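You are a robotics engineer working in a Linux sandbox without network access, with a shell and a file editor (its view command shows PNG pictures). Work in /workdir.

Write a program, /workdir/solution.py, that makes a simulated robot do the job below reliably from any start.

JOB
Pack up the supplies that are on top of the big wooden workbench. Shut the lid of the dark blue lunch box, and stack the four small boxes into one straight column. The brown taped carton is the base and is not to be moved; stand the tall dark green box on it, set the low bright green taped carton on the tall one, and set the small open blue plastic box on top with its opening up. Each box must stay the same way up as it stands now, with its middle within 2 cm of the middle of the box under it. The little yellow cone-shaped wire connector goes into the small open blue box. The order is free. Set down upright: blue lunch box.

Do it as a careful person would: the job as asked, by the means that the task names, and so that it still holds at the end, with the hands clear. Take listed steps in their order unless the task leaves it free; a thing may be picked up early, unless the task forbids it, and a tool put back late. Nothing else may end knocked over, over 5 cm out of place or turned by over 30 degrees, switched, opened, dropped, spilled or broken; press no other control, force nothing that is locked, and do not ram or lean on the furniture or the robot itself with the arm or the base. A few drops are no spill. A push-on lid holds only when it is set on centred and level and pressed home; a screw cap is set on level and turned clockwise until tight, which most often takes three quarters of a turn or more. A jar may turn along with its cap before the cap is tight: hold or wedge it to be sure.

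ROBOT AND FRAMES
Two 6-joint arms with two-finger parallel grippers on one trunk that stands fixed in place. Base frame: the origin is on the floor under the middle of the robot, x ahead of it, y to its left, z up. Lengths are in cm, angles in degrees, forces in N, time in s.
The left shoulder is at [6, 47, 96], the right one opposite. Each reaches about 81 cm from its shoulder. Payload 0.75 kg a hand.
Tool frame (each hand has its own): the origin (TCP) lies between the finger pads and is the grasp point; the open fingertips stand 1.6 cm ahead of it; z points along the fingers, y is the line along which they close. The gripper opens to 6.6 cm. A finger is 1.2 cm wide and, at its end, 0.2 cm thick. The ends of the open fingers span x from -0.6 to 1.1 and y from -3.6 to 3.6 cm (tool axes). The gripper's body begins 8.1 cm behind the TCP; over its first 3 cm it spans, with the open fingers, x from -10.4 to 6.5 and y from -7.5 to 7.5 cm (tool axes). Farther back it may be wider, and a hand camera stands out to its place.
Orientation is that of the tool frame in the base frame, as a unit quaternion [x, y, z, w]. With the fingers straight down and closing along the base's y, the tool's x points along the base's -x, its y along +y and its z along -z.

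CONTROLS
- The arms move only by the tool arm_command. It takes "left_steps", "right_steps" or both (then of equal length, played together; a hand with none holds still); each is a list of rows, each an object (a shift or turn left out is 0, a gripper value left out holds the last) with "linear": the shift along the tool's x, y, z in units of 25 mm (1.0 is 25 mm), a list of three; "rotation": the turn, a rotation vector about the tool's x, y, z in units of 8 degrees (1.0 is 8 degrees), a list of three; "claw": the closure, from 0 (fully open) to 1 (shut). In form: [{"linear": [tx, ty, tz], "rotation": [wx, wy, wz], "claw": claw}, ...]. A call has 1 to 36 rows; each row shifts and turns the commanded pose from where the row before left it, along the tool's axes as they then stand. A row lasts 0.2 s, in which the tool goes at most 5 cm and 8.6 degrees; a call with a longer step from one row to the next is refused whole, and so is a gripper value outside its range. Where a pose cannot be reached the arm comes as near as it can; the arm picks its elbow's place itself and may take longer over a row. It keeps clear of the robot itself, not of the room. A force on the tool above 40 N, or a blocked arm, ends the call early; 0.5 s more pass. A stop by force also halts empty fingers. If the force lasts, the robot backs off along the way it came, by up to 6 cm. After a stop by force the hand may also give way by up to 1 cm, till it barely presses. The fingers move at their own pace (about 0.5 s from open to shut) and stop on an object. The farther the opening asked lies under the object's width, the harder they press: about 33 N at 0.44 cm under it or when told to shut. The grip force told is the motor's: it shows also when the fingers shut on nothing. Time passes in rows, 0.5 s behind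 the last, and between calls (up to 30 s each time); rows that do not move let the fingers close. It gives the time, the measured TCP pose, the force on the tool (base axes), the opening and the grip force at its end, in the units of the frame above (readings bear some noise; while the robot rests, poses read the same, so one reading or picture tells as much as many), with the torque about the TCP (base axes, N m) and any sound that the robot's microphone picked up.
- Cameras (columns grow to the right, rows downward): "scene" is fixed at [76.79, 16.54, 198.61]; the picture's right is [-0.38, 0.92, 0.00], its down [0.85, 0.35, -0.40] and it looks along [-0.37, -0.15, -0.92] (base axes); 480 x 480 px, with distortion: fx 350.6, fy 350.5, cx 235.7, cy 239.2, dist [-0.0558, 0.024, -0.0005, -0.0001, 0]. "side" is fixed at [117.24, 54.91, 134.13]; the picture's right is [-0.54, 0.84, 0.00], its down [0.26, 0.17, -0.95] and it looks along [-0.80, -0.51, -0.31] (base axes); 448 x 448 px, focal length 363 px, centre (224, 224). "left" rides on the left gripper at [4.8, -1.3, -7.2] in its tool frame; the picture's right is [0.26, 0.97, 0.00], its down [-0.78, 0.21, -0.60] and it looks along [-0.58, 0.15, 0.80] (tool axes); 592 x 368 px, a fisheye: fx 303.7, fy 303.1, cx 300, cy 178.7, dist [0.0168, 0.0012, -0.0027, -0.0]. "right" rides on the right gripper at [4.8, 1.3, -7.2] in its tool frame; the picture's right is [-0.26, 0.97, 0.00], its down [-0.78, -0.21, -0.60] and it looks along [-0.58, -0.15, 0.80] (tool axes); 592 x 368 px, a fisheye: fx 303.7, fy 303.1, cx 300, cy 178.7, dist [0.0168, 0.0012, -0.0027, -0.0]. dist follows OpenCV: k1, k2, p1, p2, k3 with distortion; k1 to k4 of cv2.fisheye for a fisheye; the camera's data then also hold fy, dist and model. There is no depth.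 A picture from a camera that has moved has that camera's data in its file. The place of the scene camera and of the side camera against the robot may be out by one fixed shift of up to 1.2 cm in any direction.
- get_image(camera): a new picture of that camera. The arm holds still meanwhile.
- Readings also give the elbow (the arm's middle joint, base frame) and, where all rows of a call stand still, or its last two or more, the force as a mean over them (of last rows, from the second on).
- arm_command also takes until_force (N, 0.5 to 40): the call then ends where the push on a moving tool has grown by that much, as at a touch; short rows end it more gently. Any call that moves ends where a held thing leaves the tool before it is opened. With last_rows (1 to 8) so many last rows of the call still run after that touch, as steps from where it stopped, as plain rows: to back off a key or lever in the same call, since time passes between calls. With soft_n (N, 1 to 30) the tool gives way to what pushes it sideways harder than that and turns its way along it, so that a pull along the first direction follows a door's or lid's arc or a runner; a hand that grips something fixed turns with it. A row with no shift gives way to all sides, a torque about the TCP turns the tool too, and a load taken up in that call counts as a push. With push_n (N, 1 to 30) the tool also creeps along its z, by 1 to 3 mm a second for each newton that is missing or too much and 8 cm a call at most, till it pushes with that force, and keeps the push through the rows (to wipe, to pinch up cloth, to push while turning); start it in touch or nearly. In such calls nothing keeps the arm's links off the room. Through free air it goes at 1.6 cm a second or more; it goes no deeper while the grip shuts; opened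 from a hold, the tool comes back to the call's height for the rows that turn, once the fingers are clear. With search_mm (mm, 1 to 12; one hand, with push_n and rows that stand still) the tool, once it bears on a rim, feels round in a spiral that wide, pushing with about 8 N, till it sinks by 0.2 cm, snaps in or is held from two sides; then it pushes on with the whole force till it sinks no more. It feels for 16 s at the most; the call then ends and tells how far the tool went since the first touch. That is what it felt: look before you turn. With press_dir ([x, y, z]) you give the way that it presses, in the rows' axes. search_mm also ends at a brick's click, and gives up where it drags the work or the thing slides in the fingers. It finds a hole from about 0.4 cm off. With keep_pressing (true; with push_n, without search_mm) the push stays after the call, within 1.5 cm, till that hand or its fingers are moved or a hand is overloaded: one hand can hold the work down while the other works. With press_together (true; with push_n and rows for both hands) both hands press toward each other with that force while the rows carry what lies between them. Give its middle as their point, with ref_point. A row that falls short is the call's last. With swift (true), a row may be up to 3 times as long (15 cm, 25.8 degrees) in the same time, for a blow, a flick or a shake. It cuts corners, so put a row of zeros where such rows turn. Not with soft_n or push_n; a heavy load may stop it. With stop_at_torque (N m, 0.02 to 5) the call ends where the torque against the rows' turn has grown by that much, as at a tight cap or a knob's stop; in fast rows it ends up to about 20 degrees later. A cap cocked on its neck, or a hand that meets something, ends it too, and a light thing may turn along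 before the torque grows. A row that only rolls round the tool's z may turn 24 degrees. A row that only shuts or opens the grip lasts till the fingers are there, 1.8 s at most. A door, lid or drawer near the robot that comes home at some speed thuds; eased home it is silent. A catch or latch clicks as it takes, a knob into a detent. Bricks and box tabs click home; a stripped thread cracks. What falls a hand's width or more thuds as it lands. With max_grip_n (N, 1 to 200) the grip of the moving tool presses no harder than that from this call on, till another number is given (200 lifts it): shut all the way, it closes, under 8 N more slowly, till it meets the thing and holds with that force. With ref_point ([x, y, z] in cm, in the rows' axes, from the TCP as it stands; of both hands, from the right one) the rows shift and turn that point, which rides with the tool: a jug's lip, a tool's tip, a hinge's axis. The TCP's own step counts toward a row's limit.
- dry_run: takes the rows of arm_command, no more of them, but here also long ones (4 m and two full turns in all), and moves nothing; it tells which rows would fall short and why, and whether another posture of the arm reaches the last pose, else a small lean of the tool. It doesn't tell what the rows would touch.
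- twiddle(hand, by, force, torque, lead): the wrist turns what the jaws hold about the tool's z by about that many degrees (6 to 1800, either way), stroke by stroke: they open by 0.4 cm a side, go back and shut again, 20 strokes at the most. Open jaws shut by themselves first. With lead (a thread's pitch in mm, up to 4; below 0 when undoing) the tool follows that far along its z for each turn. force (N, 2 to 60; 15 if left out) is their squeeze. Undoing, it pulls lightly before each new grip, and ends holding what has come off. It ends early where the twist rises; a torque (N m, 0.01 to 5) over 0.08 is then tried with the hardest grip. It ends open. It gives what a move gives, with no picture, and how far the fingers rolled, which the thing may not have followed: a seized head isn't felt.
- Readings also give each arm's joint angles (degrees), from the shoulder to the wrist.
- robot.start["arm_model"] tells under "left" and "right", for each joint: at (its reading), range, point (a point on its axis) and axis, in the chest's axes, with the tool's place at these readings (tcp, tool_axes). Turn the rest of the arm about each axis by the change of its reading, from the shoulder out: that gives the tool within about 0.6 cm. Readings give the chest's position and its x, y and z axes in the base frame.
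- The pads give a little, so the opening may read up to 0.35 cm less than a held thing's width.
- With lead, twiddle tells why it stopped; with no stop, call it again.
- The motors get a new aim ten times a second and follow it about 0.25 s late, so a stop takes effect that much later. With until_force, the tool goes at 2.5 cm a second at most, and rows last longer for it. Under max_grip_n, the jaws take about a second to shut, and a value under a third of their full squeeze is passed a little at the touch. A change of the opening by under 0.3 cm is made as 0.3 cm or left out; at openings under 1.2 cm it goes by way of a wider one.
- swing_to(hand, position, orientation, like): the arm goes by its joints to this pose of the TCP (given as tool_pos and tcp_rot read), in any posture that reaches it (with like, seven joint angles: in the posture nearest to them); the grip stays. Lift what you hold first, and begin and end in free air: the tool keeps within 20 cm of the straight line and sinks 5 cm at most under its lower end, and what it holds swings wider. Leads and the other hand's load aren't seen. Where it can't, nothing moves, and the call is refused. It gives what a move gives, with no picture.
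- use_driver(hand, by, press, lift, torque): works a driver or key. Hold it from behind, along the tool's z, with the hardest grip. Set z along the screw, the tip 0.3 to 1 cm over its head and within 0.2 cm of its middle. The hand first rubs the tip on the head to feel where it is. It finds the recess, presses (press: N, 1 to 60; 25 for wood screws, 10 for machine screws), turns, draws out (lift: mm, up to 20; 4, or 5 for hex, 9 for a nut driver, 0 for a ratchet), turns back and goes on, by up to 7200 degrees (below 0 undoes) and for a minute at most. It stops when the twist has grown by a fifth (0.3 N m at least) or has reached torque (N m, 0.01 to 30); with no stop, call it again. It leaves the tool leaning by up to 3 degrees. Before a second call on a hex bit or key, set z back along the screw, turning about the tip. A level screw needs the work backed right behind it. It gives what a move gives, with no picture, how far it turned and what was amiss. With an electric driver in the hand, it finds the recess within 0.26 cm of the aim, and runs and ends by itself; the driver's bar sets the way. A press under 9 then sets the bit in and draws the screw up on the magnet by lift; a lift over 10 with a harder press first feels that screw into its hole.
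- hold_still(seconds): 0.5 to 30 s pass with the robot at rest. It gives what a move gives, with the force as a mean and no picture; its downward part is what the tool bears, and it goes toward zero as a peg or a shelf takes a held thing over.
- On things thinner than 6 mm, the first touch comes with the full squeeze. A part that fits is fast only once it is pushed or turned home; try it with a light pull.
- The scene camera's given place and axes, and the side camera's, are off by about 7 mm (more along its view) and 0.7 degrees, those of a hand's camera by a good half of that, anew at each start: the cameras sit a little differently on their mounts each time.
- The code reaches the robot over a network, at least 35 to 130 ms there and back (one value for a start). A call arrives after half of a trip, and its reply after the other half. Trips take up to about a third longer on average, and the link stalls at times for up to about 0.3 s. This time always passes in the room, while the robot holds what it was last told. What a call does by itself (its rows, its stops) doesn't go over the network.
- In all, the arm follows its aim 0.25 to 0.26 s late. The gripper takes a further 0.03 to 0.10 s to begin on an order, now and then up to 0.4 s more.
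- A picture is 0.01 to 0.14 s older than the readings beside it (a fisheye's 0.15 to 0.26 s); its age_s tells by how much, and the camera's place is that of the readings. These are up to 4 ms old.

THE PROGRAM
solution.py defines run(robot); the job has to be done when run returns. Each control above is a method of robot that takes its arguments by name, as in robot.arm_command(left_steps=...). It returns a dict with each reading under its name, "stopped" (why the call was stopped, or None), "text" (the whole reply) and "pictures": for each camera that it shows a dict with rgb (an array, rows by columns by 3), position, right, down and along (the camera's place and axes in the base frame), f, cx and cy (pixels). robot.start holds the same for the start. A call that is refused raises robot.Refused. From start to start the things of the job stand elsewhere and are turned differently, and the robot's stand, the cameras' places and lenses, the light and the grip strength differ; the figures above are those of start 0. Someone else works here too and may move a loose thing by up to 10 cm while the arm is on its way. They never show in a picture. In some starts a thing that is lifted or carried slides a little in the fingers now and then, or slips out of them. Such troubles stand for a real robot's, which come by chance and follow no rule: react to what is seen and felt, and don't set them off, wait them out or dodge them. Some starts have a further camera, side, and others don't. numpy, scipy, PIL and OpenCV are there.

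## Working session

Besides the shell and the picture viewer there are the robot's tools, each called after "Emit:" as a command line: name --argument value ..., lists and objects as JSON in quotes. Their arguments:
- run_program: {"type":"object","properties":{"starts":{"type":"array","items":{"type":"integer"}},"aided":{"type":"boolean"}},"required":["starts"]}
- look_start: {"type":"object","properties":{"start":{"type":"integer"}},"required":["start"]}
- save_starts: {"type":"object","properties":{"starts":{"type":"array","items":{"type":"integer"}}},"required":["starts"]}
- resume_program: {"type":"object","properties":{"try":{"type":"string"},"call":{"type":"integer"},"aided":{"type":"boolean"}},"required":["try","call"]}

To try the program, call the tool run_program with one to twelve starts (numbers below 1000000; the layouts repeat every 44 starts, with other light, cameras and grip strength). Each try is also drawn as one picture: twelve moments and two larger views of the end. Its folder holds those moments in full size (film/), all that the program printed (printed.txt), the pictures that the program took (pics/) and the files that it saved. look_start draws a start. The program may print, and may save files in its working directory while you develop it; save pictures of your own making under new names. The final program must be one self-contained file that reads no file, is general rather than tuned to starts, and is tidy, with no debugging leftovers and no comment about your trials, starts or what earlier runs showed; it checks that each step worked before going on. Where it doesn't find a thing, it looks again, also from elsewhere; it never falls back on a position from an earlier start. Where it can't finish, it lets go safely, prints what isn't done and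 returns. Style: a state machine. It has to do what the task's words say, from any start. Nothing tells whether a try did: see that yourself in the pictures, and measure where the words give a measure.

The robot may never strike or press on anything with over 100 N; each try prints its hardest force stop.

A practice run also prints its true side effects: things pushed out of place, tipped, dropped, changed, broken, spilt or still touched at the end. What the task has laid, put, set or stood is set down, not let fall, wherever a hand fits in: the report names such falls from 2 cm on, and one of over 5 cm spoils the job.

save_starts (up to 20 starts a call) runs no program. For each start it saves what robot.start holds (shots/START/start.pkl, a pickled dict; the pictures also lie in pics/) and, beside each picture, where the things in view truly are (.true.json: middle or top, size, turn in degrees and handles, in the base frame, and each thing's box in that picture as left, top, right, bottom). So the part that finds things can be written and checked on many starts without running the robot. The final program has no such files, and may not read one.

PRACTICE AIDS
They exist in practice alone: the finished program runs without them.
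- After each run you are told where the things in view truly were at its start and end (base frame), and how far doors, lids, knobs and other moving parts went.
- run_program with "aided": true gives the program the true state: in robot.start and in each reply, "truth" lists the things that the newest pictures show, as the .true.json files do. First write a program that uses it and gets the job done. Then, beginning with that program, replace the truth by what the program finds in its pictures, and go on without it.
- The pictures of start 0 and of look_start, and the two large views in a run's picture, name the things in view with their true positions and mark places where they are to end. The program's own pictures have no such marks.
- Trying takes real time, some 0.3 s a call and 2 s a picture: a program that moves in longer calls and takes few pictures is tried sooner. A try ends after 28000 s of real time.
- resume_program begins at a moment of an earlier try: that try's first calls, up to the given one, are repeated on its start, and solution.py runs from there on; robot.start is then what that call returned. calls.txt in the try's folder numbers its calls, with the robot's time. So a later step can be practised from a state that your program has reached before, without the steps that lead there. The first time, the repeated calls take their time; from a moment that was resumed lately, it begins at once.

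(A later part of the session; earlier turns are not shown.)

```bash
cd /workdir/dev; cat parts/40_arm.py parts/50_world.py
```

```text
# -------------------------------------------------------------------------------------- arms

UPPER_ARM, FOREARM, HAND, ELBOW_BEND = 30.594, 30.0, 20.0, 11.31
JOINT_LIMITS = np.array([[-130, -90, 26, -168, -100, -168], [130, 66, 166, 168, 122, 168]])
COMPLIANCE = np.array([0.19, 0.19, 0.15, 0.35, 0.35, 0.35])  # degrees per N m
DEAD_ZONE = 10.0  # of the wrist's bend, where its two rolling joints line up
EASY_SPAN = 58.3  # from the shoulder to the wrist, beyond which the arm is stretched
STRENGTH = 2.2  # the greatest burden that a shoulder can raise
WIDE_OPEN, RELEASE_OPENING = 6.6, 2.6
FINGERTIP = np.array([0.3, 0, 1.6])
REST = {"linear": [0, 0, 0]}


def links(joints):
    """The elbow, the wrist and the tool's pose, counted from the shoulder."""
    q = np.moveaxis(joints, -1, 0)
    swing = turn(2, q[0])
    elbow = (swing @ turn(1, q[1] + ELBOW_BEND))[..., 2] * UPPER_ARM
    forearm = swing @ turn(1, q[1] + q[2])
    wrist = elbow + forearm[..., 2] * FOREARM
    axes = forearm @ turn(2, q[3]) @ turn(1, q[4]) @ turn(2, q[5])
    return elbow, wrist, pose_of(wrist + axes[..., 2] * HAND, axes)


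def joints_for(tool):
    """The inverse of links, with the forearm rolled by under 90 degrees; NaN out of reach."""
    wrist = tool[..., :3, 3] - tool[..., :3, 2] * HAND
    span = np.where(norm(wrist) < UPPER_ARM + FOREARM, np.maximum(norm(wrist), 1), np.nan)
    slope = np.degrees(np.arctan2(norm(wrist[..., :2]), wrist[..., 2]))
    upper, lower = (np.degrees(np.arccos(np.clip((a * a + span * span - b * b) / (2 * a * span), -1, 1)))
                    for a, b in ((UPPER_ARM, FOREARM), (FOREARM, UPPER_ARM)))
    rest = np.swapaxes(turn(2, heading(wrist)) @ turn(1, slope + lower), -1, -2) @ tool[..., :3, :3]
    way = np.where(rest[..., 0, 2] < 0, -1, 1)[..., None]
    return np.stack([heading(wrist), slope - upper - ELBOW_BEND, upper + lower + ELBOW_BEND,
                     heading(way * rest[..., :, 2]), way[..., 0] * lean(rest),
                     heading(way * rest[..., 2, :] * [-1, 1, 1])], -1)


def flipped(joints):
    """The other posture of the wrist for the same pose."""
    return wrap(joints * [1, 1, 1, 1, -1, 1] + [0, 0, 0, 180, 0, 180])


def allowed(joints):
    return ((joints > JOINT_LIMITS[0]) & (joints < JOINT_LIMITS[1])).all(-1)


def burden(joints, weight):
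    """What the arm and a load in kg weigh about the shoulder; a level upper arm alone gives 1."""
    upper, lower = np.sin(np.radians([joints[..., 1] + ELBOW_BEND, joints[..., 1] + joints[..., 2]]))
    return upper + 0.6 * lower + weight * norm(links(joints)[2][..., :2, 3]) / 30


def jacobian(joints):
    """The tool's shift and turn for a degree of each joint."""
    tools = links(joints + np.r_[np.zeros((1, 6)), 0.01 * np.eye(6)])[2]
    return np.transpose([between(tools[0], tool) for tool in tools[1:]]) / 0.01


def joints_near(joints, tool, stiffness):
    """Joints near the given ones that put the TCP at the tool's place, turned nearly like it."""
    weights = np.array([30, 30, 30, 1, 1, 1])
    moved = joints.copy()
    for _ in range(3):
        slopes = np.r_[jacobian(moved) * weights[:, None], stiffness * np.eye(6)]
        misses = np.r_[between(links(moved)[2], tool) * weights, stiffness * (joints - moved)]
        moved = moved + np.clip(np.linalg.lstsq(slopes, misses, rcond=None)[0], -10, 10)
    return moved


def hand_balls(opening):
    """The hand's outline in the tool frame, as balls (x, y, z, radius); the fingers come first."""
    fingers = [(0.3 - 0.07 * min(depth, 3) + across * (0.5 + 0.29 * depth),
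                side * (opening / 2 + 0.16 + 0.41 * depth), 1.6 - depth, 0)
               for depth in (0, 1.5, 3, 4.5, 6, 7.5) for across in (-1, 1) for side in (-1, 1)]
    rail = [(0, y, -10, 2.6) for y in np.linspace(-5.5, 5.5, 5)]
    cameras = [(4.7, y, -8.2, 1.8) for y in (-1.5, 1.5)] + [(-9, 0, -12, 3.5)]
    return np.array(fingers + rail + cameras + [(4, 0, -11, 2.6), (-1, 0, -14, 3.5), (0, 0, -19, 4.5)])


def finger_edges(opening, steps):
    """Points along the four edges of each finger, from its tip: by step, edge and finger."""
    outer = hand_balls(opening)[:24, :3].reshape(6, 2, 2, 3)
    corners = np.concatenate([outer, outer * [1, 0, 1] + np.sign(outer) * Y * opening / 2], 1)
    return np.linspace(corners[0], corners[-1], steps)


def carry_balls(pose, balls):
    middles = carry(pose, balls[:, :3])
    return np.concatenate([middles, np.broadcast_to(balls[:, 3:], middles.shape[:-1] + (1,))], -1)


class Arm:
    """One arm: where its hand truly is, and how to make its soft joints go where they should.

    The true pose is that of the joints as read plus `error` (six joint offsets and a shift),
    which is learnt from the hand's camera.
    """

    ERROR_AT_START = np.diag([0.6, 0.6, 0.8, 2.5, 2.0, 2.5, 2.0, 2.0, 0.7]) ** 2
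    ERROR_PER_MOVE = np.diag([0.2, 0.2, 0.3, 0.8, 0.8, 0.8, 0.3, 0.3, 0.3]) ** 2

    def __init__(self, robot, side):
        self.robot, self.side = robot, side
        self.outward = 1 if side == "left" else -1
        self.shoulder = np.array([6.0, 47.0 * self.outward, 96.0])
        self.signs = np.where([1, 0, 0, 1, 0, 1], -self.outward, 1)
        self.home = np.array([10.0 * self.outward, -25, 85, 0, 100, 0])
        self.error, self.error_doubt = np.zeros(9), self.ERROR_AT_START
        self.extra_lag, self.stretched = np.zeros((2, 6)), 62.0
        self.load = self.grip = None
        self.clicks = 0
        self.read(robot.start)
        self.aim = self.joints_at_look = self.joints
        self.aim_known = False
        self.mount = self.given_mount = inverse(self.pose) @ camera_pose(robot.start["pictures"][side])

    def read(self, reply):
        self.opening = reply[f"{self.side}_gripper_width"]
        self.joints = np.delete(reply[f"{self.side}_joint angles"], 2) * self.signs
        axes = Rotation.from_quat(reply[f"{self.side}_tcp_rot"]).as_matrix()
        self.read_tool(pose_of(reply[f"{self.side}_tool_pos"], axes))

    def read_tool(self, tool):
        self.joints = joints_near(self.joints, shifted(tool, -self.shoulder), 0.5)

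    @property
    def origin(self):
        return self.shoulder + self.error[6:]

    @property
    def pose(self):
        return self.pose_at(self.joints)

    @property
    def weight(self):
        return self.load.weight if self.load else 0

    def pose_at(self, joints):
        return shifted(links(joints + self.error[:6])[2], self.origin)

    def joints_at(self, poses):
        return joints_for(shifted(poses, -self.origin)) - self.error[:6]

    def raised(self, tools, height):
        """Poses of the tool this much higher, drawn in so that a stretched arm stretches no further."""
        wrist = tools[..., :3, 3] - tools[..., :3, 2] * HAND - self.origin
        radius = np.sqrt(np.maximum(norm(wrist), EASY_SPAN) ** 2 - (wrist[..., 2] + height) ** 2)
        share = np.minimum(radius / norm(wrist[..., :2]) - 1, 0)
        return shifted(tools, share[..., None] * wrist * (X + Y) + height * Z)

    def balls_at(self, joints, opening=None):
        """The hand and the forearm in the base frame."""
        elbow, wrist, tool = links(joints + self.error[:6])
        hand = carry_balls(tool, hand_balls(self.opening if opening is None else opening))
        forearm = elbow[..., None, :] + np.linspace(0, 0.85, 6)[:, None] * (wrist - elbow)[..., None, :]
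        forearm = np.concatenate([forearm, np.full(forearm.shape[:-1] + (1,), 4.0)], -1)
        return np.concatenate([hand, forearm], -2) + np.r_[self.origin, 0]

    def blocks(self):
        """Blocks around the whole arm, for the other one to keep clear of."""
        elbow, wrist, _ = links(self.joints)
        q = self.joints
        return [(pose_of(self.origin + elbow / 2, turn(2, q[0]) @ turn(1, q[1])), np.array([16, 9, 38])),
                (pose_of(self.origin + (elbow + wrist) / 2, turn(2, q[0]) @ turn(1, q[1] + q[2])),
                 np.array([9, 9, 38])),
                (self.pose @ pose_of((-2.5, 0, -15.5)), np.array([20, 16, 16])),
                (self.pose @ pose_of((0, 0, -3)), np.array([6, self.opening + 6, 9]))]

    def camera_doubt(self):
        """How far off the hand's pose may be (see Fit), after the way gone since the last look."""
        travel = np.abs(self.joints - self.joints_at_look).max()
        self.error_doubt = self.error_doubt + self.ERROR_PER_MOVE * np.clip(travel / 30, 0.2, 1.5)
        self.joints_at_look = self.joints
        return np.linalg.cholesky(self.error_slopes() @ self.error_doubt @ self.error_slopes().T)

    def error_slopes(self):
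        return np.c_[jacobian(self.joints + self.error[:6]), np.eye(6, 3)]

    def correct(self, pose, covariance):
        """Take in a better estimate of the hand's pose."""
        slopes = self.error_slopes()
        before = slopes @ self.error_doubt @ slopes.T
        gain = self.error_doubt @ slopes.T @ np.linalg.inv(before)
        for _ in range(3):
            self.error = self.error + gain @ between(self.pose, pose)
        self.error_doubt = self.error_doubt - 0.9 * gain @ (before - covariance) @ gain.T

    def forget_error(self):
        self.error, self.error_doubt = np.zeros(9), self.ERROR_AT_START

    def lag(self, joints, ways):
        """How far weight and friction keep each joint from its aim after a move that way."""
        lever = burden(joints, self.weight)
        sag = np.array([-0.05, 0.35 + 1.05 * lever, 0.33 + 0.4 * self.weight, 0, 0, 0])
        friction = np.array([0.24, 0.66 + 0.35 * abs(lever), 0.53, 0.35, 0.35, 0.3])
        rising, falling = self.extra_lag
        return sag + (rising + falling) / 2 + ways * ((rising - falling) / 2 - friction)

    def aims_along(self, path):
        """What to command so that the joints follow a path, and the way each one goes last."""
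        lag, ways = np.where([0, 1, 1, 0, 0, 0], self.lag(path[0], 0), path[0] - self.aim), np.zeros(6)
        aims = [self.aim]
        for before, after in zip(path[:-1], path[1:]):
            moving = np.abs(after - before) > 0.02
            ways = np.where(moving, np.sign(after - before), ways)
            lag = np.where(moving, self.lag(after, ways), lag)
            aims += [before - lag, after - lag] if len(aims) == 1 else [after - lag]
        return np.array(aims), ways

    def awkward(self, path):
        """Which steps of a path are better made by the joints than by rows.

        Rows fall short at the wrist's dead point. Where the arm is stretched and the shoulder and
        the elbow turn against each other, their friction reads as a great force and stops them.
        """
        moves, middles = np.diff(path, axis=0), (path[:-1] + path[1:]) / 2
        opposed = (moves[:, 1] * moves[:, 2] < 0) & (middles[:, 2] < self.stretched)
        return opposed | (np.abs(middles[:, 4]) < DEAD_ZONE)

    @staticmethod
    def rows_along(aims, pace):
        """Rows of at most `pace` cm each that start and end gently."""
        tools = links(aims)[2]
        steps = np.max([norm(np.diff(tools[:, :3, 3], axis=0)) / pace,
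                        norm(np.diff(aims, axis=0)) / min(1.5 * pace + 1, 5.5),
                        np.abs(np.diff(aims[:, 1:], axis=0).sum(-1)) / 6], axis=0)
        done = np.r_[0, np.cumsum(steps + 1e-6)]
        count = int(np.ceil(done[-1])) + 2
        speeds = np.minimum(1, 0.45 * np.minimum(np.arange(count, 0, -1), np.arange(count) + 1))
        marks = np.r_[0, np.cumsum(speeds)] * done[-1] / speeds.sum()
        tools = links(resampled(aims, done, marks))[2]
        moves = [between(np.eye(4), move) for move in inverse(tools[:-1]) @ tools[1:]]
        return [{"linear": (move[:3] / 2.5).tolist(), "rotation": (move[3:] / 8).tolist()}
                for move in moves]

    def heed(self, reply):
        """Take in the reply to a move, and raise what went wrong in it."""
        self.read(reply)
        self.clicks += "click" in reply["text"]
        stopped = reply["stopped"] or "out of reach" in reply["text"] and "short of its aim"
        if stopped:
            self.aim, self.aim_known = self.joints, False
        if self.load and not self.load.fills(self.opening):
            lost, self.load = self.load, None
            lost.pose = self.pose @ self.grip
            raise Trouble(f"the {lost.name} slipped out of the fingers")
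        if stopped:
            raise Stopped(f"the {self.side} arm stopped: {stopped}")

    def send(self, rows, **options):
        for first in range(0, len(rows), 36):
            self.heed(self.robot.arm_command(**{f"{self.side}_steps": rows[first:first + 36]}, **options))

    def glide(self, aims, pace):
        self.aim = aims[-1]
        self.send(self.rows_along(aims, pace) + [REST] * 2)

    def swing(self, aim, pace=0.5):
        """Go by the joints, which also settles where the command stands; by rows if that is refused."""
        tool = shifted(links(aim)[2], self.shoulder)
        try:
            reply = self.robot.swing_to(
                hand=self.side, position=tool[:3, 3].tolist(),
                orientation=Rotation.from_matrix(tool[:3, :3]).as_quat().tolist(),
                like=np.insert(aim * self.signs, 2, 0).tolist())
        except self.robot.Refused:
            return self.glide(np.array([self.aim, aim]), pace)
        self.aim, self.aim_known = aim, True
        self.heed(reply)

    def follow(self, path, pace, touching=False):
        """Go along a path of joints, and learn from where they come to rest."""
        if not self.aim_known:
            self.swing(self.joints - self.lag(self.joints, 0))
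        aims, ways = self.aims_along(path)
        awkward = self.awkward(np.r_[path[:1], path])
        awkward[0] = awkward[1]
        cuts = np.r_[0, np.flatnonzero(np.diff(awkward)) + 1, len(awkward)]
        for first, last in zip(cuts[:-1], cuts[1:]):
            if not awkward[first]:
                self.glide(aims[first:last + 1], pace)
                continue
            for index in [*range(first + 1, last, max(int(pace), 1)), last]:
                self.swing(aims[index], pace)
        if awkward[-1]:
            self.send([REST] * 2)
        if not touching:
            miss = (self.joints - path[-1]) * np.where([0, 0, 0, 1, 0, 1], not awkward[-1], 1)
            self.extra_lag += 0.6 * np.clip(miss, -0.8, 0.8) * [ways > 0, ways < 0]
            self.aim_known &= np.abs(miss).max() < 2

    def persist(self, path_from_here, pace, touching=False):
        """Follow a path and go on after a stop, the more often if it may be due to friction."""
        path = path_from_here()
        for tries in itertools.count(1):
            try:
                return self.follow(path, pace, touching)
            except Stopped:
                self.stretched = min(max(self.stretched, self.joints[2] + 6), 80)
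                if tries >= (12 if self.joints[2] < 66 else 3):
                    raise
            distances = norm(path[:-1] - self.joints)
            rest = np.r_[[self.joints], path[distances.argmin() + 1:]]
            path = rest if distances.min() < 8 else path_from_here()

    def line(self, goals):
        """The joints along the straight ways from pose to pose."""
        path = [self.joints]
        for goal in np.reshape(goals, (-1, 4, 4)):
            begin = self.pose_at(path[-1])
            move = between(begin, goal)
            count = int(max(norm(move[:3]), norm(move[3:]) / 3)) + 1
            for share in np.arange(1, count + 1) / count:
                pose = shifted(twist(move * share, begin[:3, 3]) @ begin, -self.origin)
                path.append(joints_near(path[-1] + self.error[:6], pose, 0.15) - self.error[:6])
        if not allowed(path[-1]):
            raise Trouble(f"the {self.side} arm cannot reach that far")

    def slide(self, goal, pace=1.0, within=0.3):
        """Go straight to a pose, and make up for what the joints fall short of it."""
        for _ in range(3):
            self.persist(lambda: self.line(goal), pace)
            if norm(between(self.pose, goal)[:3]) < within:
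                return
        if norm(between(self.pose, goal)[:3]) > within + 0.7:
            raise Trouble(f"something holds up the {self.side} arm")

    def touch_down(self, goal, above=0.0, below=2.0, step=0.4):
        """Sink from above a pose to below it, until something holds the hand up by more than a step."""
        for height in above - np.arange(step, above + below + step, step):
            self.persist(lambda: self.line(self.raised(goal, height)), 0.6, touching=True)
            if self.pose[2, 3] > goal[2, 3] + height + step + 0.05:
                return
        raise Trouble(f"the {self.side} hand meets nothing under it")

    def press(self, force):
        """Bear down with about this force, by aiming the soft joints beyond where they are."""
        give = COMPLIANCE * np.degrees(-force / 100) * jacobian(self.joints)[2]
        self.swing(self.joints + give - self.lag(self.joints, np.clip(4 * give, -1, 1)))

    def set_opening(self, opening, **options):
        self.send([{"claw": float(np.clip(1 - opening / WIDE_OPEN, 0, 1))}, REST], **options)


# ------------------------------------------------------------------------------------ things

@dataclass(eq=False)
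class Thing:
    """A thing of the job: its colours, the force to grip it with, its weight in kg, and its pose."""
    name: str
    shape: Shape
    paints: list
    squeeze: float = 0.0
    weight: float = 0.0
    pose: np.ndarray = None

    @property
    def size(self):
        return self.shape.size

    @property
    def middle(self):
        return self.pose[:3, 3]

    def fills(self, opening):
        """Whether fingers that stop at this opening have the thing between them."""
        return self.size[1] - 0.9 < opening < max(self.size[1] + 0.45, 2.6)

    def stood_under(self, pose, level=BENCH):
        """Its pose when it stands upright on a level under this pose."""
        return pose_of(np.r_[pose[:2, 3], level + self.size[2] / 2], turn(2, heading(pose[:3, 0])))

    def corners(self, pose=None):
        return carry(self.pose if pose is None else pose, grid(*np.outer(self.size, [-0.5, 0.5])))

    def balls(self):
        """Points all over its surface, in its own frame."""
        points = grid(*[np.linspace(-length, length, int(length / 2.4) + 2) / 2 for length in self.size])
        points = points[(np.abs(points) > self.size / 2 - 0.01).any(-1)]
        return np.c_[points, np.zeros(len(points))]


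class World:
    """The arms, and the things of the job where they are believed to be."""

    def __init__(self, robot):
        self.arms = [Arm(robot, side) for side in ("left", "right")]
        self.base = Thing("brown carton", taped_carton((11, 7, 6), Paint.BROWN, Paint.BROWN_SIDE, 2.42, 2.75),
                          [Paint.BROWN, Paint.TAPE])
        self.tall_box = Thing("tall dark green box", plain_box((8.5, 6, 15), Paint.GLOSSY_DARK, 0.2),
                              [Paint.DARK], squeeze=25, weight=0.35)
        self.low_box = Thing("bright green carton",
                             taped_carton((9, 5, 4), Paint.GREEN, Paint.GREEN_SIDE, 2.45, 1.83),
                             [Paint.GREEN], squeeze=20, weight=0.15)
        self.open_box = Thing("open blue box", plain_box((9.5, 5.7, 7), Paint.GLOSSY_BLUE, 0.25, 0.27),
                              [Paint.BLUE], squeeze=15, weight=0.05)
        self.connector = Thing("wire connector", winged_cone(), [Paint.YELLOW], squeeze=10)
        self.lunch_box = Thing("lunch box", lunch_box(LID_OPEN), [Paint.NAVY])
        self.boxes = [self.base, self.tall_box, self.low_box, self.open_box]
        self.front = np.inf  # the least x at which the bench is known to bear things
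        self.lid_angle = LID_OPEN
        self.latched = self.stowed = False
        self.setbacks = 0  # failures since the job last got further

    def whims(self, count):
        """Random costs that make a choice come out differently after it has failed."""
        return RANDOM.uniform(0, 0.6 * self.setbacks, count)

    def other(self, arm):
        return self.arms[arm is self.arms[0]]

    def under(self, box):
        return self.boxes[self.boxes.index(box) - 1]

    def offset(self, box):
        """How far a box is from where it belongs on the one under it."""
        support = self.under(box)
        return box.middle - support.middle - Z * (support.size[2] + box.size[2]) / 2

    @property
    def pile(self):
        """The base and the boxes that are somewhere above it."""
        return [self.base] + [box for box in self.boxes[1:] if box in self.placed()
                              and box.middle[2] > BENCH + box.size[2] / 2 + 2]

    @property
    def column(self):
        """The boxes that stand well on one another, from the base up.

        One that is yet to be built on is held to a closer limit, as it is still easy to set right.
        """
        def stands_well(box):
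            limit = 1.15 if box is self.pile[-1] and box is not self.open_box else 1.65
            return box in self.pile and self.base.pose is not None and norm(self.offset(box)) < limit

        return [self.base, *itertools.takewhile(stands_well, self.boxes[1:])]

    def settle(self, thing):
        """Believe a thing that has left the fingers to stand upright on what is under it."""
        top = [box for box in self.pile if box is not thing][-1]
        x, y, z = thing.middle - top.middle
        on_top = thing in self.boxes and z > top.size[2] / 2 and np.hypot(x, y) < 3.5
        thing.pose = thing.stood_under(thing.pose, top.middle[2] + top.size[2] / 2 if on_top else BENCH)

    def set_lid(self, angle):
        self.lid_angle, self.lunch_box.shape = angle, lunch_box(angle)

    def standing(self):
        """The things that are neither in a hand nor put away."""
        things = [self.lunch_box] + self.boxes + [self.connector] * (not self.stowed)
        return [thing for thing in things if all(arm.load is not thing for arm in self.arms)]

    def placed(self):
        return [thing for thing in self.standing() if thing.pose is not None]

    def blocks(self, *without):
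        things = [thing for thing in self.placed() if thing not in without]
        blocks = [(thing.pose, thing.size) for thing in things]
        if self.lunch_box in things:
            blocks.append((self.lunch_box.pose @ lid_pose(self.lid_angle) @ pose_of(Z * LID_THICKNESS / 2),
                           np.r_[LUNCH_BOX_SIZE[:2] + [1, 0], LID_THICKNESS]))
        return blocks

    def obstacles(self, *without):
        """The blocks, and one more for whatever lies on the bench behind the things of the job."""
        return self.blocks(*without) + [(pose_of((CLUTTER_X + 20, 0, BENCH)), np.array([40, 200, 14]))]
```

```bash
cd /workdir/dev; cat parts/70_skills.py parts/80_job.py
```

```text
# ------------------------------------------------------------------------------------ skills

class Skills:
    """The single acts that the job is made of. Each checks itself and raises Trouble if it fails."""

    def __init__(self, world, eyes):
        self.world, self.eyes = world, eyes

    def travel(self, arm, goals, room=3.5):
        """Go to the first of these postures that a clear path leads to."""
        def first_path():
            for router in (Router(self.world, arm, room * share) for share in (1, 0.5)):
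                for path in (router.route(goal) for goal in goals if allowed(goal)):
                    if path is not None:
                        return path
            raise Trouble(f"no clear way for the {arm.side} arm")

        arm.persist(first_path, 2.0 if arm.load else 4.0)

    def go(self, arm, poses, room=3.5):
        joints = arm.joints_at(np.reshape(poses, (-1, 4, 4)))
        self.travel(arm, [*nearest_wrist(joints, arm.joints), *joints[:1]], room)

    def park(self, arm):
        if np.abs(arm.joints - arm.home).max() > 3:
            self.travel(arm, [arm.home])
        arm.extra_lag[:] = 0

    def withdraw(self, arm):
        """Take an empty hand out from between the things, back along its fingers, and park it."""
        if gaps(arm.balls_at(arm.joints), self.world.blocks()) < 2.5:
            with contextlib.suppress(Trouble):
                arm.slide(shifted(backed(arm.pose, 6), Z), within=3)
        self.park(arm)

    def other_views(self):
        """Pictures of the bench by every camera, from one place after another."""
        for camera in ("scene", "side"):
            if camera in self.eyes.robot.start["pictures"]:
                yield self.eyes.picture(camera)
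        for inward, arm in itertools.product((40, 0, 70), self.world.arms):
            way = turn(2, -inward * arm.outward) @ X
            with contextlib.suppress(Trouble):
                arm.set_opening(WIDE_OPEN)
                self.go(arm, pose_of(arm.shoulder + 36 * way + 26 * Z, pitched(heading(way), 75)), 7)
                view = self.eyes.hand_view(arm)
                self.park(arm)
                yield view

    def look_at(self, arm, thing, poses, room):
        """Sight a thing from the best of these viewpoints, and from elsewhere if that fails."""
        for _ in range(2):
            self.go(arm, poses[:4], room + 0.5)
            if self.eyes.sight(arm, thing):
                return
            poses = poses[norm(poses[:, :3, 3] - arm.pose[:3, 3]) > 6]
        raise Trouble(f"the {thing.name} is not where it was")

    def inspect(self, arm, thing, distance=24, elevation=35, room=3.0, facing=None):
        self.look_at(arm, thing, viewpoints(self.world, arm, [(thing, thing.pose)], distance, elevation, room,
                                            facing), room)

    def shut_lid(self):
        """Push the lid over, then press on it harder and harder until its catch clicks."""
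        world, box = self.world, self.world.lunch_box
        arm = min(world.arms, key=lambda arm: lid_arc(world, arm)[1])
        poses, cost = lid_arc(world, arm)
        if np.isinf(cost):
            raise Trouble("no arm can reach the lid")
        poses = poses if world.lid_angle else poses[[-2, -2, -1]]
        before, clicks = box.middle, arm.clicks
        arm.set_opening(0, max_grip_n=10)
        self.go(arm, poses[0])
        if self.eyes.survey(self.eyes.picture("scene"), [box]) or norm(box.middle - before) > 1.5:
            raise Trouble("the lunch box is not where it was")
        arm.follow(arm.line(poses[1:-1]), 1.2, touching=True)
        world.set_lid(0)
        arm.touch_down(poses[-1], above=1, below=2.5)
        with contextlib.suppress(Stopped):
            for force in range(4, 50, 3 + 6 * world.setbacks):
                if arm.clicks == clicks:
                    arm.press(force)
        arm.slide(poses[-2], within=1.5)
        world.latched = arm.clicks > clicks
        if not world.latched:
            raise Trouble("the lid's catch did not click")

    def enter(self, arm, thing, grasp, tolerance, within=0.3):
        """Line the fingers up with a thing by the hand's camera, then go in along them."""
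        self.go(arm, backed(thing.pose @ grasp.poses, grasp.gates + 1.2))
        for attempt in range(7):
            if not self.eyes.sight(arm, thing):
                raise Trouble(f"the {thing.name} does not show in front of the fingers")
            gate = backed(thing.pose @ grasp.poses, grasp.gates)
            off = np.abs(inverse(gate) @ arm.pose)[:2, 3]
            if attempt and (off < np.array(tolerance) + 0.02 * attempt).all():
                return arm.slide(thing.pose @ grasp.poses, within=within)
            arm.slide(gate, within=min(tolerance))
        raise Trouble(f"the fingers do not line up with the {thing.name}")

    def reach(self, transfer):
        """Bring the open fingers to where a transfer begins."""
        arm, thing, grasp = transfer.arm, transfer.thing, transfer.grasp
        thing.pose = transfer.start
        arm.set_opening(WIDE_OPEN)
        self.inspect(arm, thing, facing=heading((thing.pose @ grasp.poses)[:3, 2]))
        arm.set_opening(grasp.opening)
        self.enter(arm, thing, grasp, (0.35, 0.2 if thing is self.world.connector else 0.1))

    def pull(self, transfer):
        """Draw a box along the bench with one finger."""
        arm, box = transfer.arm, transfer.thing
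        self.reach(transfer)
        before, tool = box.middle, shifted(arm.pose, -transfer.press * Z)
        goal = shifted(tool, (transfer.place - transfer.start)[:3, 3])
        with contextlib.suppress(Stopped):
            arm.follow(arm.line([tool, goal]), 0.6, touching=True)
        arm.slide(shifted(backed(arm.pose, transfer.grasp.gates), Z), within=1.5)
        self.park(arm)
        if self.eyes.survey(self.eyes.picture("scene"), [box]) or norm(box.middle - before) < 1:
            raise Trouble(f"the {box.name} did not follow the finger")

    def pick(self, transfer):
        """Grip a thing and lift it, after drawing it nearer if it is too heavy that far out."""
        arm, thing, grasp = transfer.arm, transfer.thing, transfer.grasp
        self.reach(transfer)
        with contextlib.suppress(Stopped):
            arm.set_opening(0, max_grip_n=thing.squeeze)
        if not thing.fills(arm.opening):
            self.let_go(arm, grasp)
            raise Trouble(f"the fingers missed the {thing.name}")
        place = (inverse(thing.pose) @ arm.pose)[:3, 3]
        if thing is not self.world.connector:
            place[1] = 0
        arm.grip = inverse(pose_of(place, grasp.poses[:3, :3]))
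        if burden(arm.joints, thing.weight) > STRENGTH - 0.02:
            with contextlib.suppress(Trouble):
                arm.slide(shifted(arm.pose, easing_shift(self.world, arm, thing) - 0.2 * Z), within=1)
            transfer.start = thing.stood_under(arm.pose @ arm.grip)
        arm.load, transfer.joints_at_grip = thing, arm.joints
        arm.slide(arm.raised(arm.pose, 2.5), pace=0.8, within=1)

    def set_down(self, transfer, tool):
        """Lower the load by feel to where it stands when the tool has about this pose."""
        arm = transfer.arm
        self.go(arm, arm.raised(tool, 4.5))
        arm.touch_down(tool, above=3.5, below=3.5, step=0.7)
        self.let_go(arm, transfer.grasp)

    def put_back(self, transfer):
        """Set the load down again where it was taken up."""
        arm = transfer.arm
        with contextlib.suppress(Trouble):
            arm.slide(arm.raised(arm.pose, 2.5), within=2)
        if arm.load:
            self.set_down(transfer, arm.pose_at(transfer.joints_at_grip))
            transfer.thing.pose = transfer.start

    def let_go(self, arm, grasp):
        """Open the fingers, centre them again if they spring aside, and back out along them."""
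        held = arm.pose
        if arm.load:
            thing, arm.load = arm.load, None
            thing.pose = held @ arm.grip
            self.world.settle(thing)
        arm.set_opening(max(grasp.opening, arm.opening + 0.6))
        aside = (inverse(held) @ arm.pose)[1, 3]
        centred = arm.pose @ pose_of(-aside * Y)
        if abs(aside) > 0.1:
            arm.slide(backed(centred, 0.7), pace=0.6, within=1.5)
        arm.slide(backed(centred, grasp.gates + 1), within=1.5)

    def stow(self, arm):
        """Take the connector in the hand down into the open box."""
        box, planner = self.world.open_box, Planner(self.world)
        drop, cost = planner.drop(arm, planner.layout)
        if np.isinf(cost):
            raise Trouble("the open box is out of reach")
        self.go(arm, backed(box.pose @ drop.poses, drop.gates + 3))
        if not self.eyes.sight(arm, box):
            self.inspect(arm, box, elevation=50)
        self.enter(arm, box, drop, (0.2, 0.3), within=0.6)
        self.let_go(arm, drop)
        if not self.peek(arm):
            raise Trouble("the wire connector does not show in the open box")

    def peek(self, arm):
        """Look down into the open box; whether the connector is in it."""
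        world, box = self.world, self.world.open_box
        world.connector.pose = None
        arm.set_opening(WIDE_OPEN)
        self.inspect(arm, box, distance=22, elevation=75)
        world.stowed = self.eyes.holds_connector(self.eyes.hand_view(arm))
        self.park(arm)
        return world.stowed

    def watch(self, watcher, arm, goal):
        """Correct by the other hand's camera how the load sits in the hand; its miss of a goal."""
        load = self.eyes.gauge(watcher, arm.load, arm.pose @ arm.grip)
        grip = inverse(arm.pose) @ load
        if abs(grip[1, 3]) > 2.2 or abs(grip[1, 1]) < np.cos(np.radians(12)):
            raise Trouble(f"the {arm.load.name} does not show square between the fingers")
        arm.grip = grip
        return between(load, goal)

    def hover(self, watcher, arm, goal):
        """Bring the load level to a pose in the air."""
        for attempt in range(5):
            arm.slide(goal @ inverse(arm.grip), pace=0.8, within=0.25)
            miss = self.watch(watcher, arm, goal)
            if norm(miss[:2]) < 0.4 + 0.1 * attempt and norm(miss[3:5]) < 2.5 + 0.5 * attempt:
                return
        raise Trouble(f"the {arm.load.name} does not come over its place")

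    def stack(self, transfer):
        """Set a box on the column while the other hand's camera watches it."""
        world, arm, box, support = self.world, transfer.arm, transfer.thing, transfer.support
        watcher, place = world.other(arm), transfer.place.copy()
        inward = (arm.shoulder - place[:3, 3]) * [1, 1, 0]
        self.go(arm, shifted(arm.raised(place @ inverse(arm.grip), 4.5), 4 * inward / norm(inward)))
        watcher.set_opening(WIDE_OPEN)
        sights = [(box, place), (support, support.pose), (box, arm.pose @ arm.grip)]
        self.look_at(watcher, support, viewpoints(world, watcher, sights, 28, 35, 4), 3)
        if norm(self.watch(watcher, arm, arm.pose @ arm.grip)[:3]) > 1.5:
            arm.slide(sights[-1][1] @ inverse(arm.grip), pace=0.8, within=1)
            self.eyes.sight(watcher, support)
        place[:2, 3] = support.middle[:2]
        for tolerance in (0.7, 0.9, 1.2):
            self.hover(watcher, arm, arm.raised(place @ inverse(arm.grip), 1.6) @ arm.grip)
            arm.touch_down(place @ inverse(arm.grip))
            miss = self.watch(watcher, arm, place)
            if max(norm(miss[:2]), abs(miss[2])) < tolerance:
                break
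            arm.slide(arm.raised(arm.pose, 1.5), pace=0.8, within=1)
        else:
            raise Trouble(f"the {box.name} does not settle on its place")
        self.let_go(arm, transfer.grasp)
        box.pose = self.eyes.gauge(watcher, box, box.pose)
        world.settle(box)

    def measure_pile(self):
        """Measure from both sides how each box of the pile stands on the one under it."""
        world, pile = self.world, self.world.pile
        weights, sums = np.zeros((len(pile) - 1, 3, 3)), np.zeros((len(pile) - 1, 3))
        for arm in world.arms:
            with contextlib.suppress(Trouble):
                arm.set_opening(WIDE_OPEN)
                sights = [(box, box.pose) for box in pile]
                self.look_at(arm, pile[-1], viewpoints(world, arm, sights, 34, 25, 5), 4)
                view = self.eyes.hand_view(arm)
                seen = [self.eyes.measure(view, box, box.pose) for box in pile]
                ray = (pile[-1].middle - view.pose[:3, 3]) * [1, 1, 0]
                weight = np.eye(3) - 0.85 * np.outer(ray, ray) / (ray @ ray)
                for index, (lower, upper) in enumerate(zip(seen, seen[1:])):
                    if lower is not None and upper is not None:
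                        weights[index] += weight
                        sums[index] += weight @ (upper - lower)[:3, 3]
            self.park(arm)
        for index in reversed(range(len(pile) - 1)):
            if not weights[index].any():
                raise Trouble(f"the {pile[index + 1].name} does not show on the {pile[index].name}")
            middle = pile[index + 1].middle - np.linalg.solve(weights[index], sums[index])
            pile[index].pose = shifted(pile[index].pose, (middle - pile[index].middle) * [1, 1, 0])


# --------------------------------------------------------------------------------------- job

class State(Enum):
    SURVEY = auto()
    SEARCH = auto()
    ALIGN = auto()
    PLAN = auto()
    LID = auto()
    PULL = auto()
    PICK = auto()
    STOW = auto()
    SET_ASIDE = auto()
    STACK = auto()
    CHECK = auto()
    RECOVER = auto()
    FINISH = auto()
    DONE = auto()


class Job:
    """The state machine: each state has a method of its name that returns the next state."""

    MOST_TROUBLES, MOST_IN_A_ROW, MOST_TRANSFERS = 16, 7, 30
    TRIES_AT_LID = TRIES_AT_SEARCH = 3

    def __init__(self, robot):
        self.world = World(robot)
        self.eyes = Eyes(robot, self.world)
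        self.skills = Skills(self.world, self.eyes)
        self.failures = (Trouble, robot.Refused, ValueError)  # the last where a search has no solution
        self.troubles = Counter()
        self.transfer, self.transfers = None, 0
        self.missing, self.given_up = [], []
        self.aligned = self.checked = False

    def run(self):
        state = State.SURVEY
        while state is not State.DONE:
            try:
                state = getattr(self, state.name.lower())()
            except self.failures as trouble:
                print(f"{state.name}: {trouble}")
                self.troubles[state] += 1
                self.world.setbacks += 1
                hopeless = (sum(self.troubles.values()) >= self.MOST_TROUBLES
                            or self.world.setbacks >= self.MOST_IN_A_ROW
                            or self.troubles[State.SEARCH] >= self.TRIES_AT_SEARCH)
                state = State.FINISH if hopeless else State.RECOVER

    @property
    def handled(self):
        return self.transfer and self.transfer.thing

    def survey(self):
        for arm in sorted(self.world.arms, key=lambda arm: -arm.pose[0, 3]):
            self.skills.park(arm)
        self.missing = self.eyes.survey(self.eyes.picture("scene"), self.world.standing(), [self.handled])
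        return State.SEARCH if set(self.missing) - set(self.given_up) else State.PLAN

    def search(self):
        """Look for what is missing from elsewhere. The boxes are stacked even without the connector."""
        connector = self.world.connector
        if self.missing == [self.handled] == [connector] and self.skills.peek(self.transfer.arm):
            return State.SURVEY
        for view in self.skills.other_views():
            self.missing = self.eyes.survey(view, self.missing, insist_on=self.missing)
            if not self.missing:
                return State.PLAN
        if self.missing != [connector]:
            raise Trouble(f"the {self.missing[0].name} is not to be found")
        connector.pose, self.given_up = None, [connector]
        return State.PLAN

    def align(self):
        """A first look by each hand from well away ties its camera to the scene camera."""
        for arm in self.world.arms:
            box = min(self.world.boxes[1:], key=lambda box: norm(box.middle - arm.shoulder))
            arm.set_opening(WIDE_OPEN)
            self.skills.inspect(arm, box, distance=36, elevation=45, room=7)
            self.skills.park(arm)
        self.aligned = True
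        return State.PLAN

    def plan(self):
        world = self.world
        stacked = world.column == world.boxes
        if not self.aligned:
            return State.ALIGN
        if not world.latched and self.troubles[State.LID] < self.TRIES_AT_LID:
            return State.LID
        if not self.checked and (stacked or world.pile != world.column):
            return State.CHECK
        if stacked or self.transfers >= self.MOST_TRANSFERS:
            return State.FINISH
        self.transfers += 1
        self.transfer = Planner(world).next_transfer()
        return State.PICK if self.transfer.press is None else State.PULL

    def lid(self):
        self.skills.shut_lid()
        self.world.setbacks = 0
        return State.SURVEY

    def pull(self):
        self.skills.pull(self.transfer)
        return State.SURVEY

    def pick(self):
        self.checked = False
        self.skills.pick(self.transfer)
        if self.transfer.thing is self.world.connector:
            return State.STOW
        return State.STACK if self.transfer.support else State.SET_ASIDE

    def stow(self):
        self.skills.stow(self.transfer.arm)
        self.world.setbacks = 0
        return State.SURVEY

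    def set_aside(self):
        self.skills.set_down(self.transfer, self.transfer.place @ inverse(self.transfer.arm.grip))
        return State.SURVEY

    def stack(self):
        self.skills.stack(self.transfer)
        self.world.setbacks = 0
        return State.SURVEY

    def check(self):
        self.skills.measure_pile()
        self.checked = True
        return State.PLAN

    def recover(self):
        """Empty the hands, park them, and start afresh from what the cameras show."""
        if self.handled in self.world.placed():
            self.world.settle(self.handled)
        for arm in sorted(self.world.arms, key=lambda arm: arm.load is not None):
            if arm.load:
                self.skills.put_back(self.transfer)
            self.skills.withdraw(arm)
        for arm in self.world.arms:
            arm.forget_error()
        self.aligned = self.checked = False
        return State.SURVEY

    def finish(self):
        """Leave the hands empty and clear, and tell how the job stands."""
        world = self.world
        for arm in sorted(world.arms, key=lambda arm: arm.load is not None):
            with contextlib.suppress(*self.failures):
                if arm.load:
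                    self.skills.put_back(self.transfer)
            with contextlib.suppress(*self.failures):
                if arm.load:
                    arm.touch_down(arm.pose, below=arm.pose[2, 3] - BENCH)
                    self.skills.let_go(arm, self.transfer.grasp)
                self.skills.withdraw(arm)
        undone = [f"the {thing.name} was not found" for thing in self.missing]
        undone += [f"the {box.name} is not on the column" for box in world.boxes[len(world.column):]]
        if not undone and not self.checked:
            undone.append("the column could not be measured")
        if not world.stowed:
            undone.append("the wire connector is not in the open box")
        if not world.latched:
            undone.append("the lunch box's lid is not latched")
        print("Not done: " + "; ".join(undone) if undone else "The job is done.")
        return State.DONE


def run(robot):
    Job(robot).run()
```

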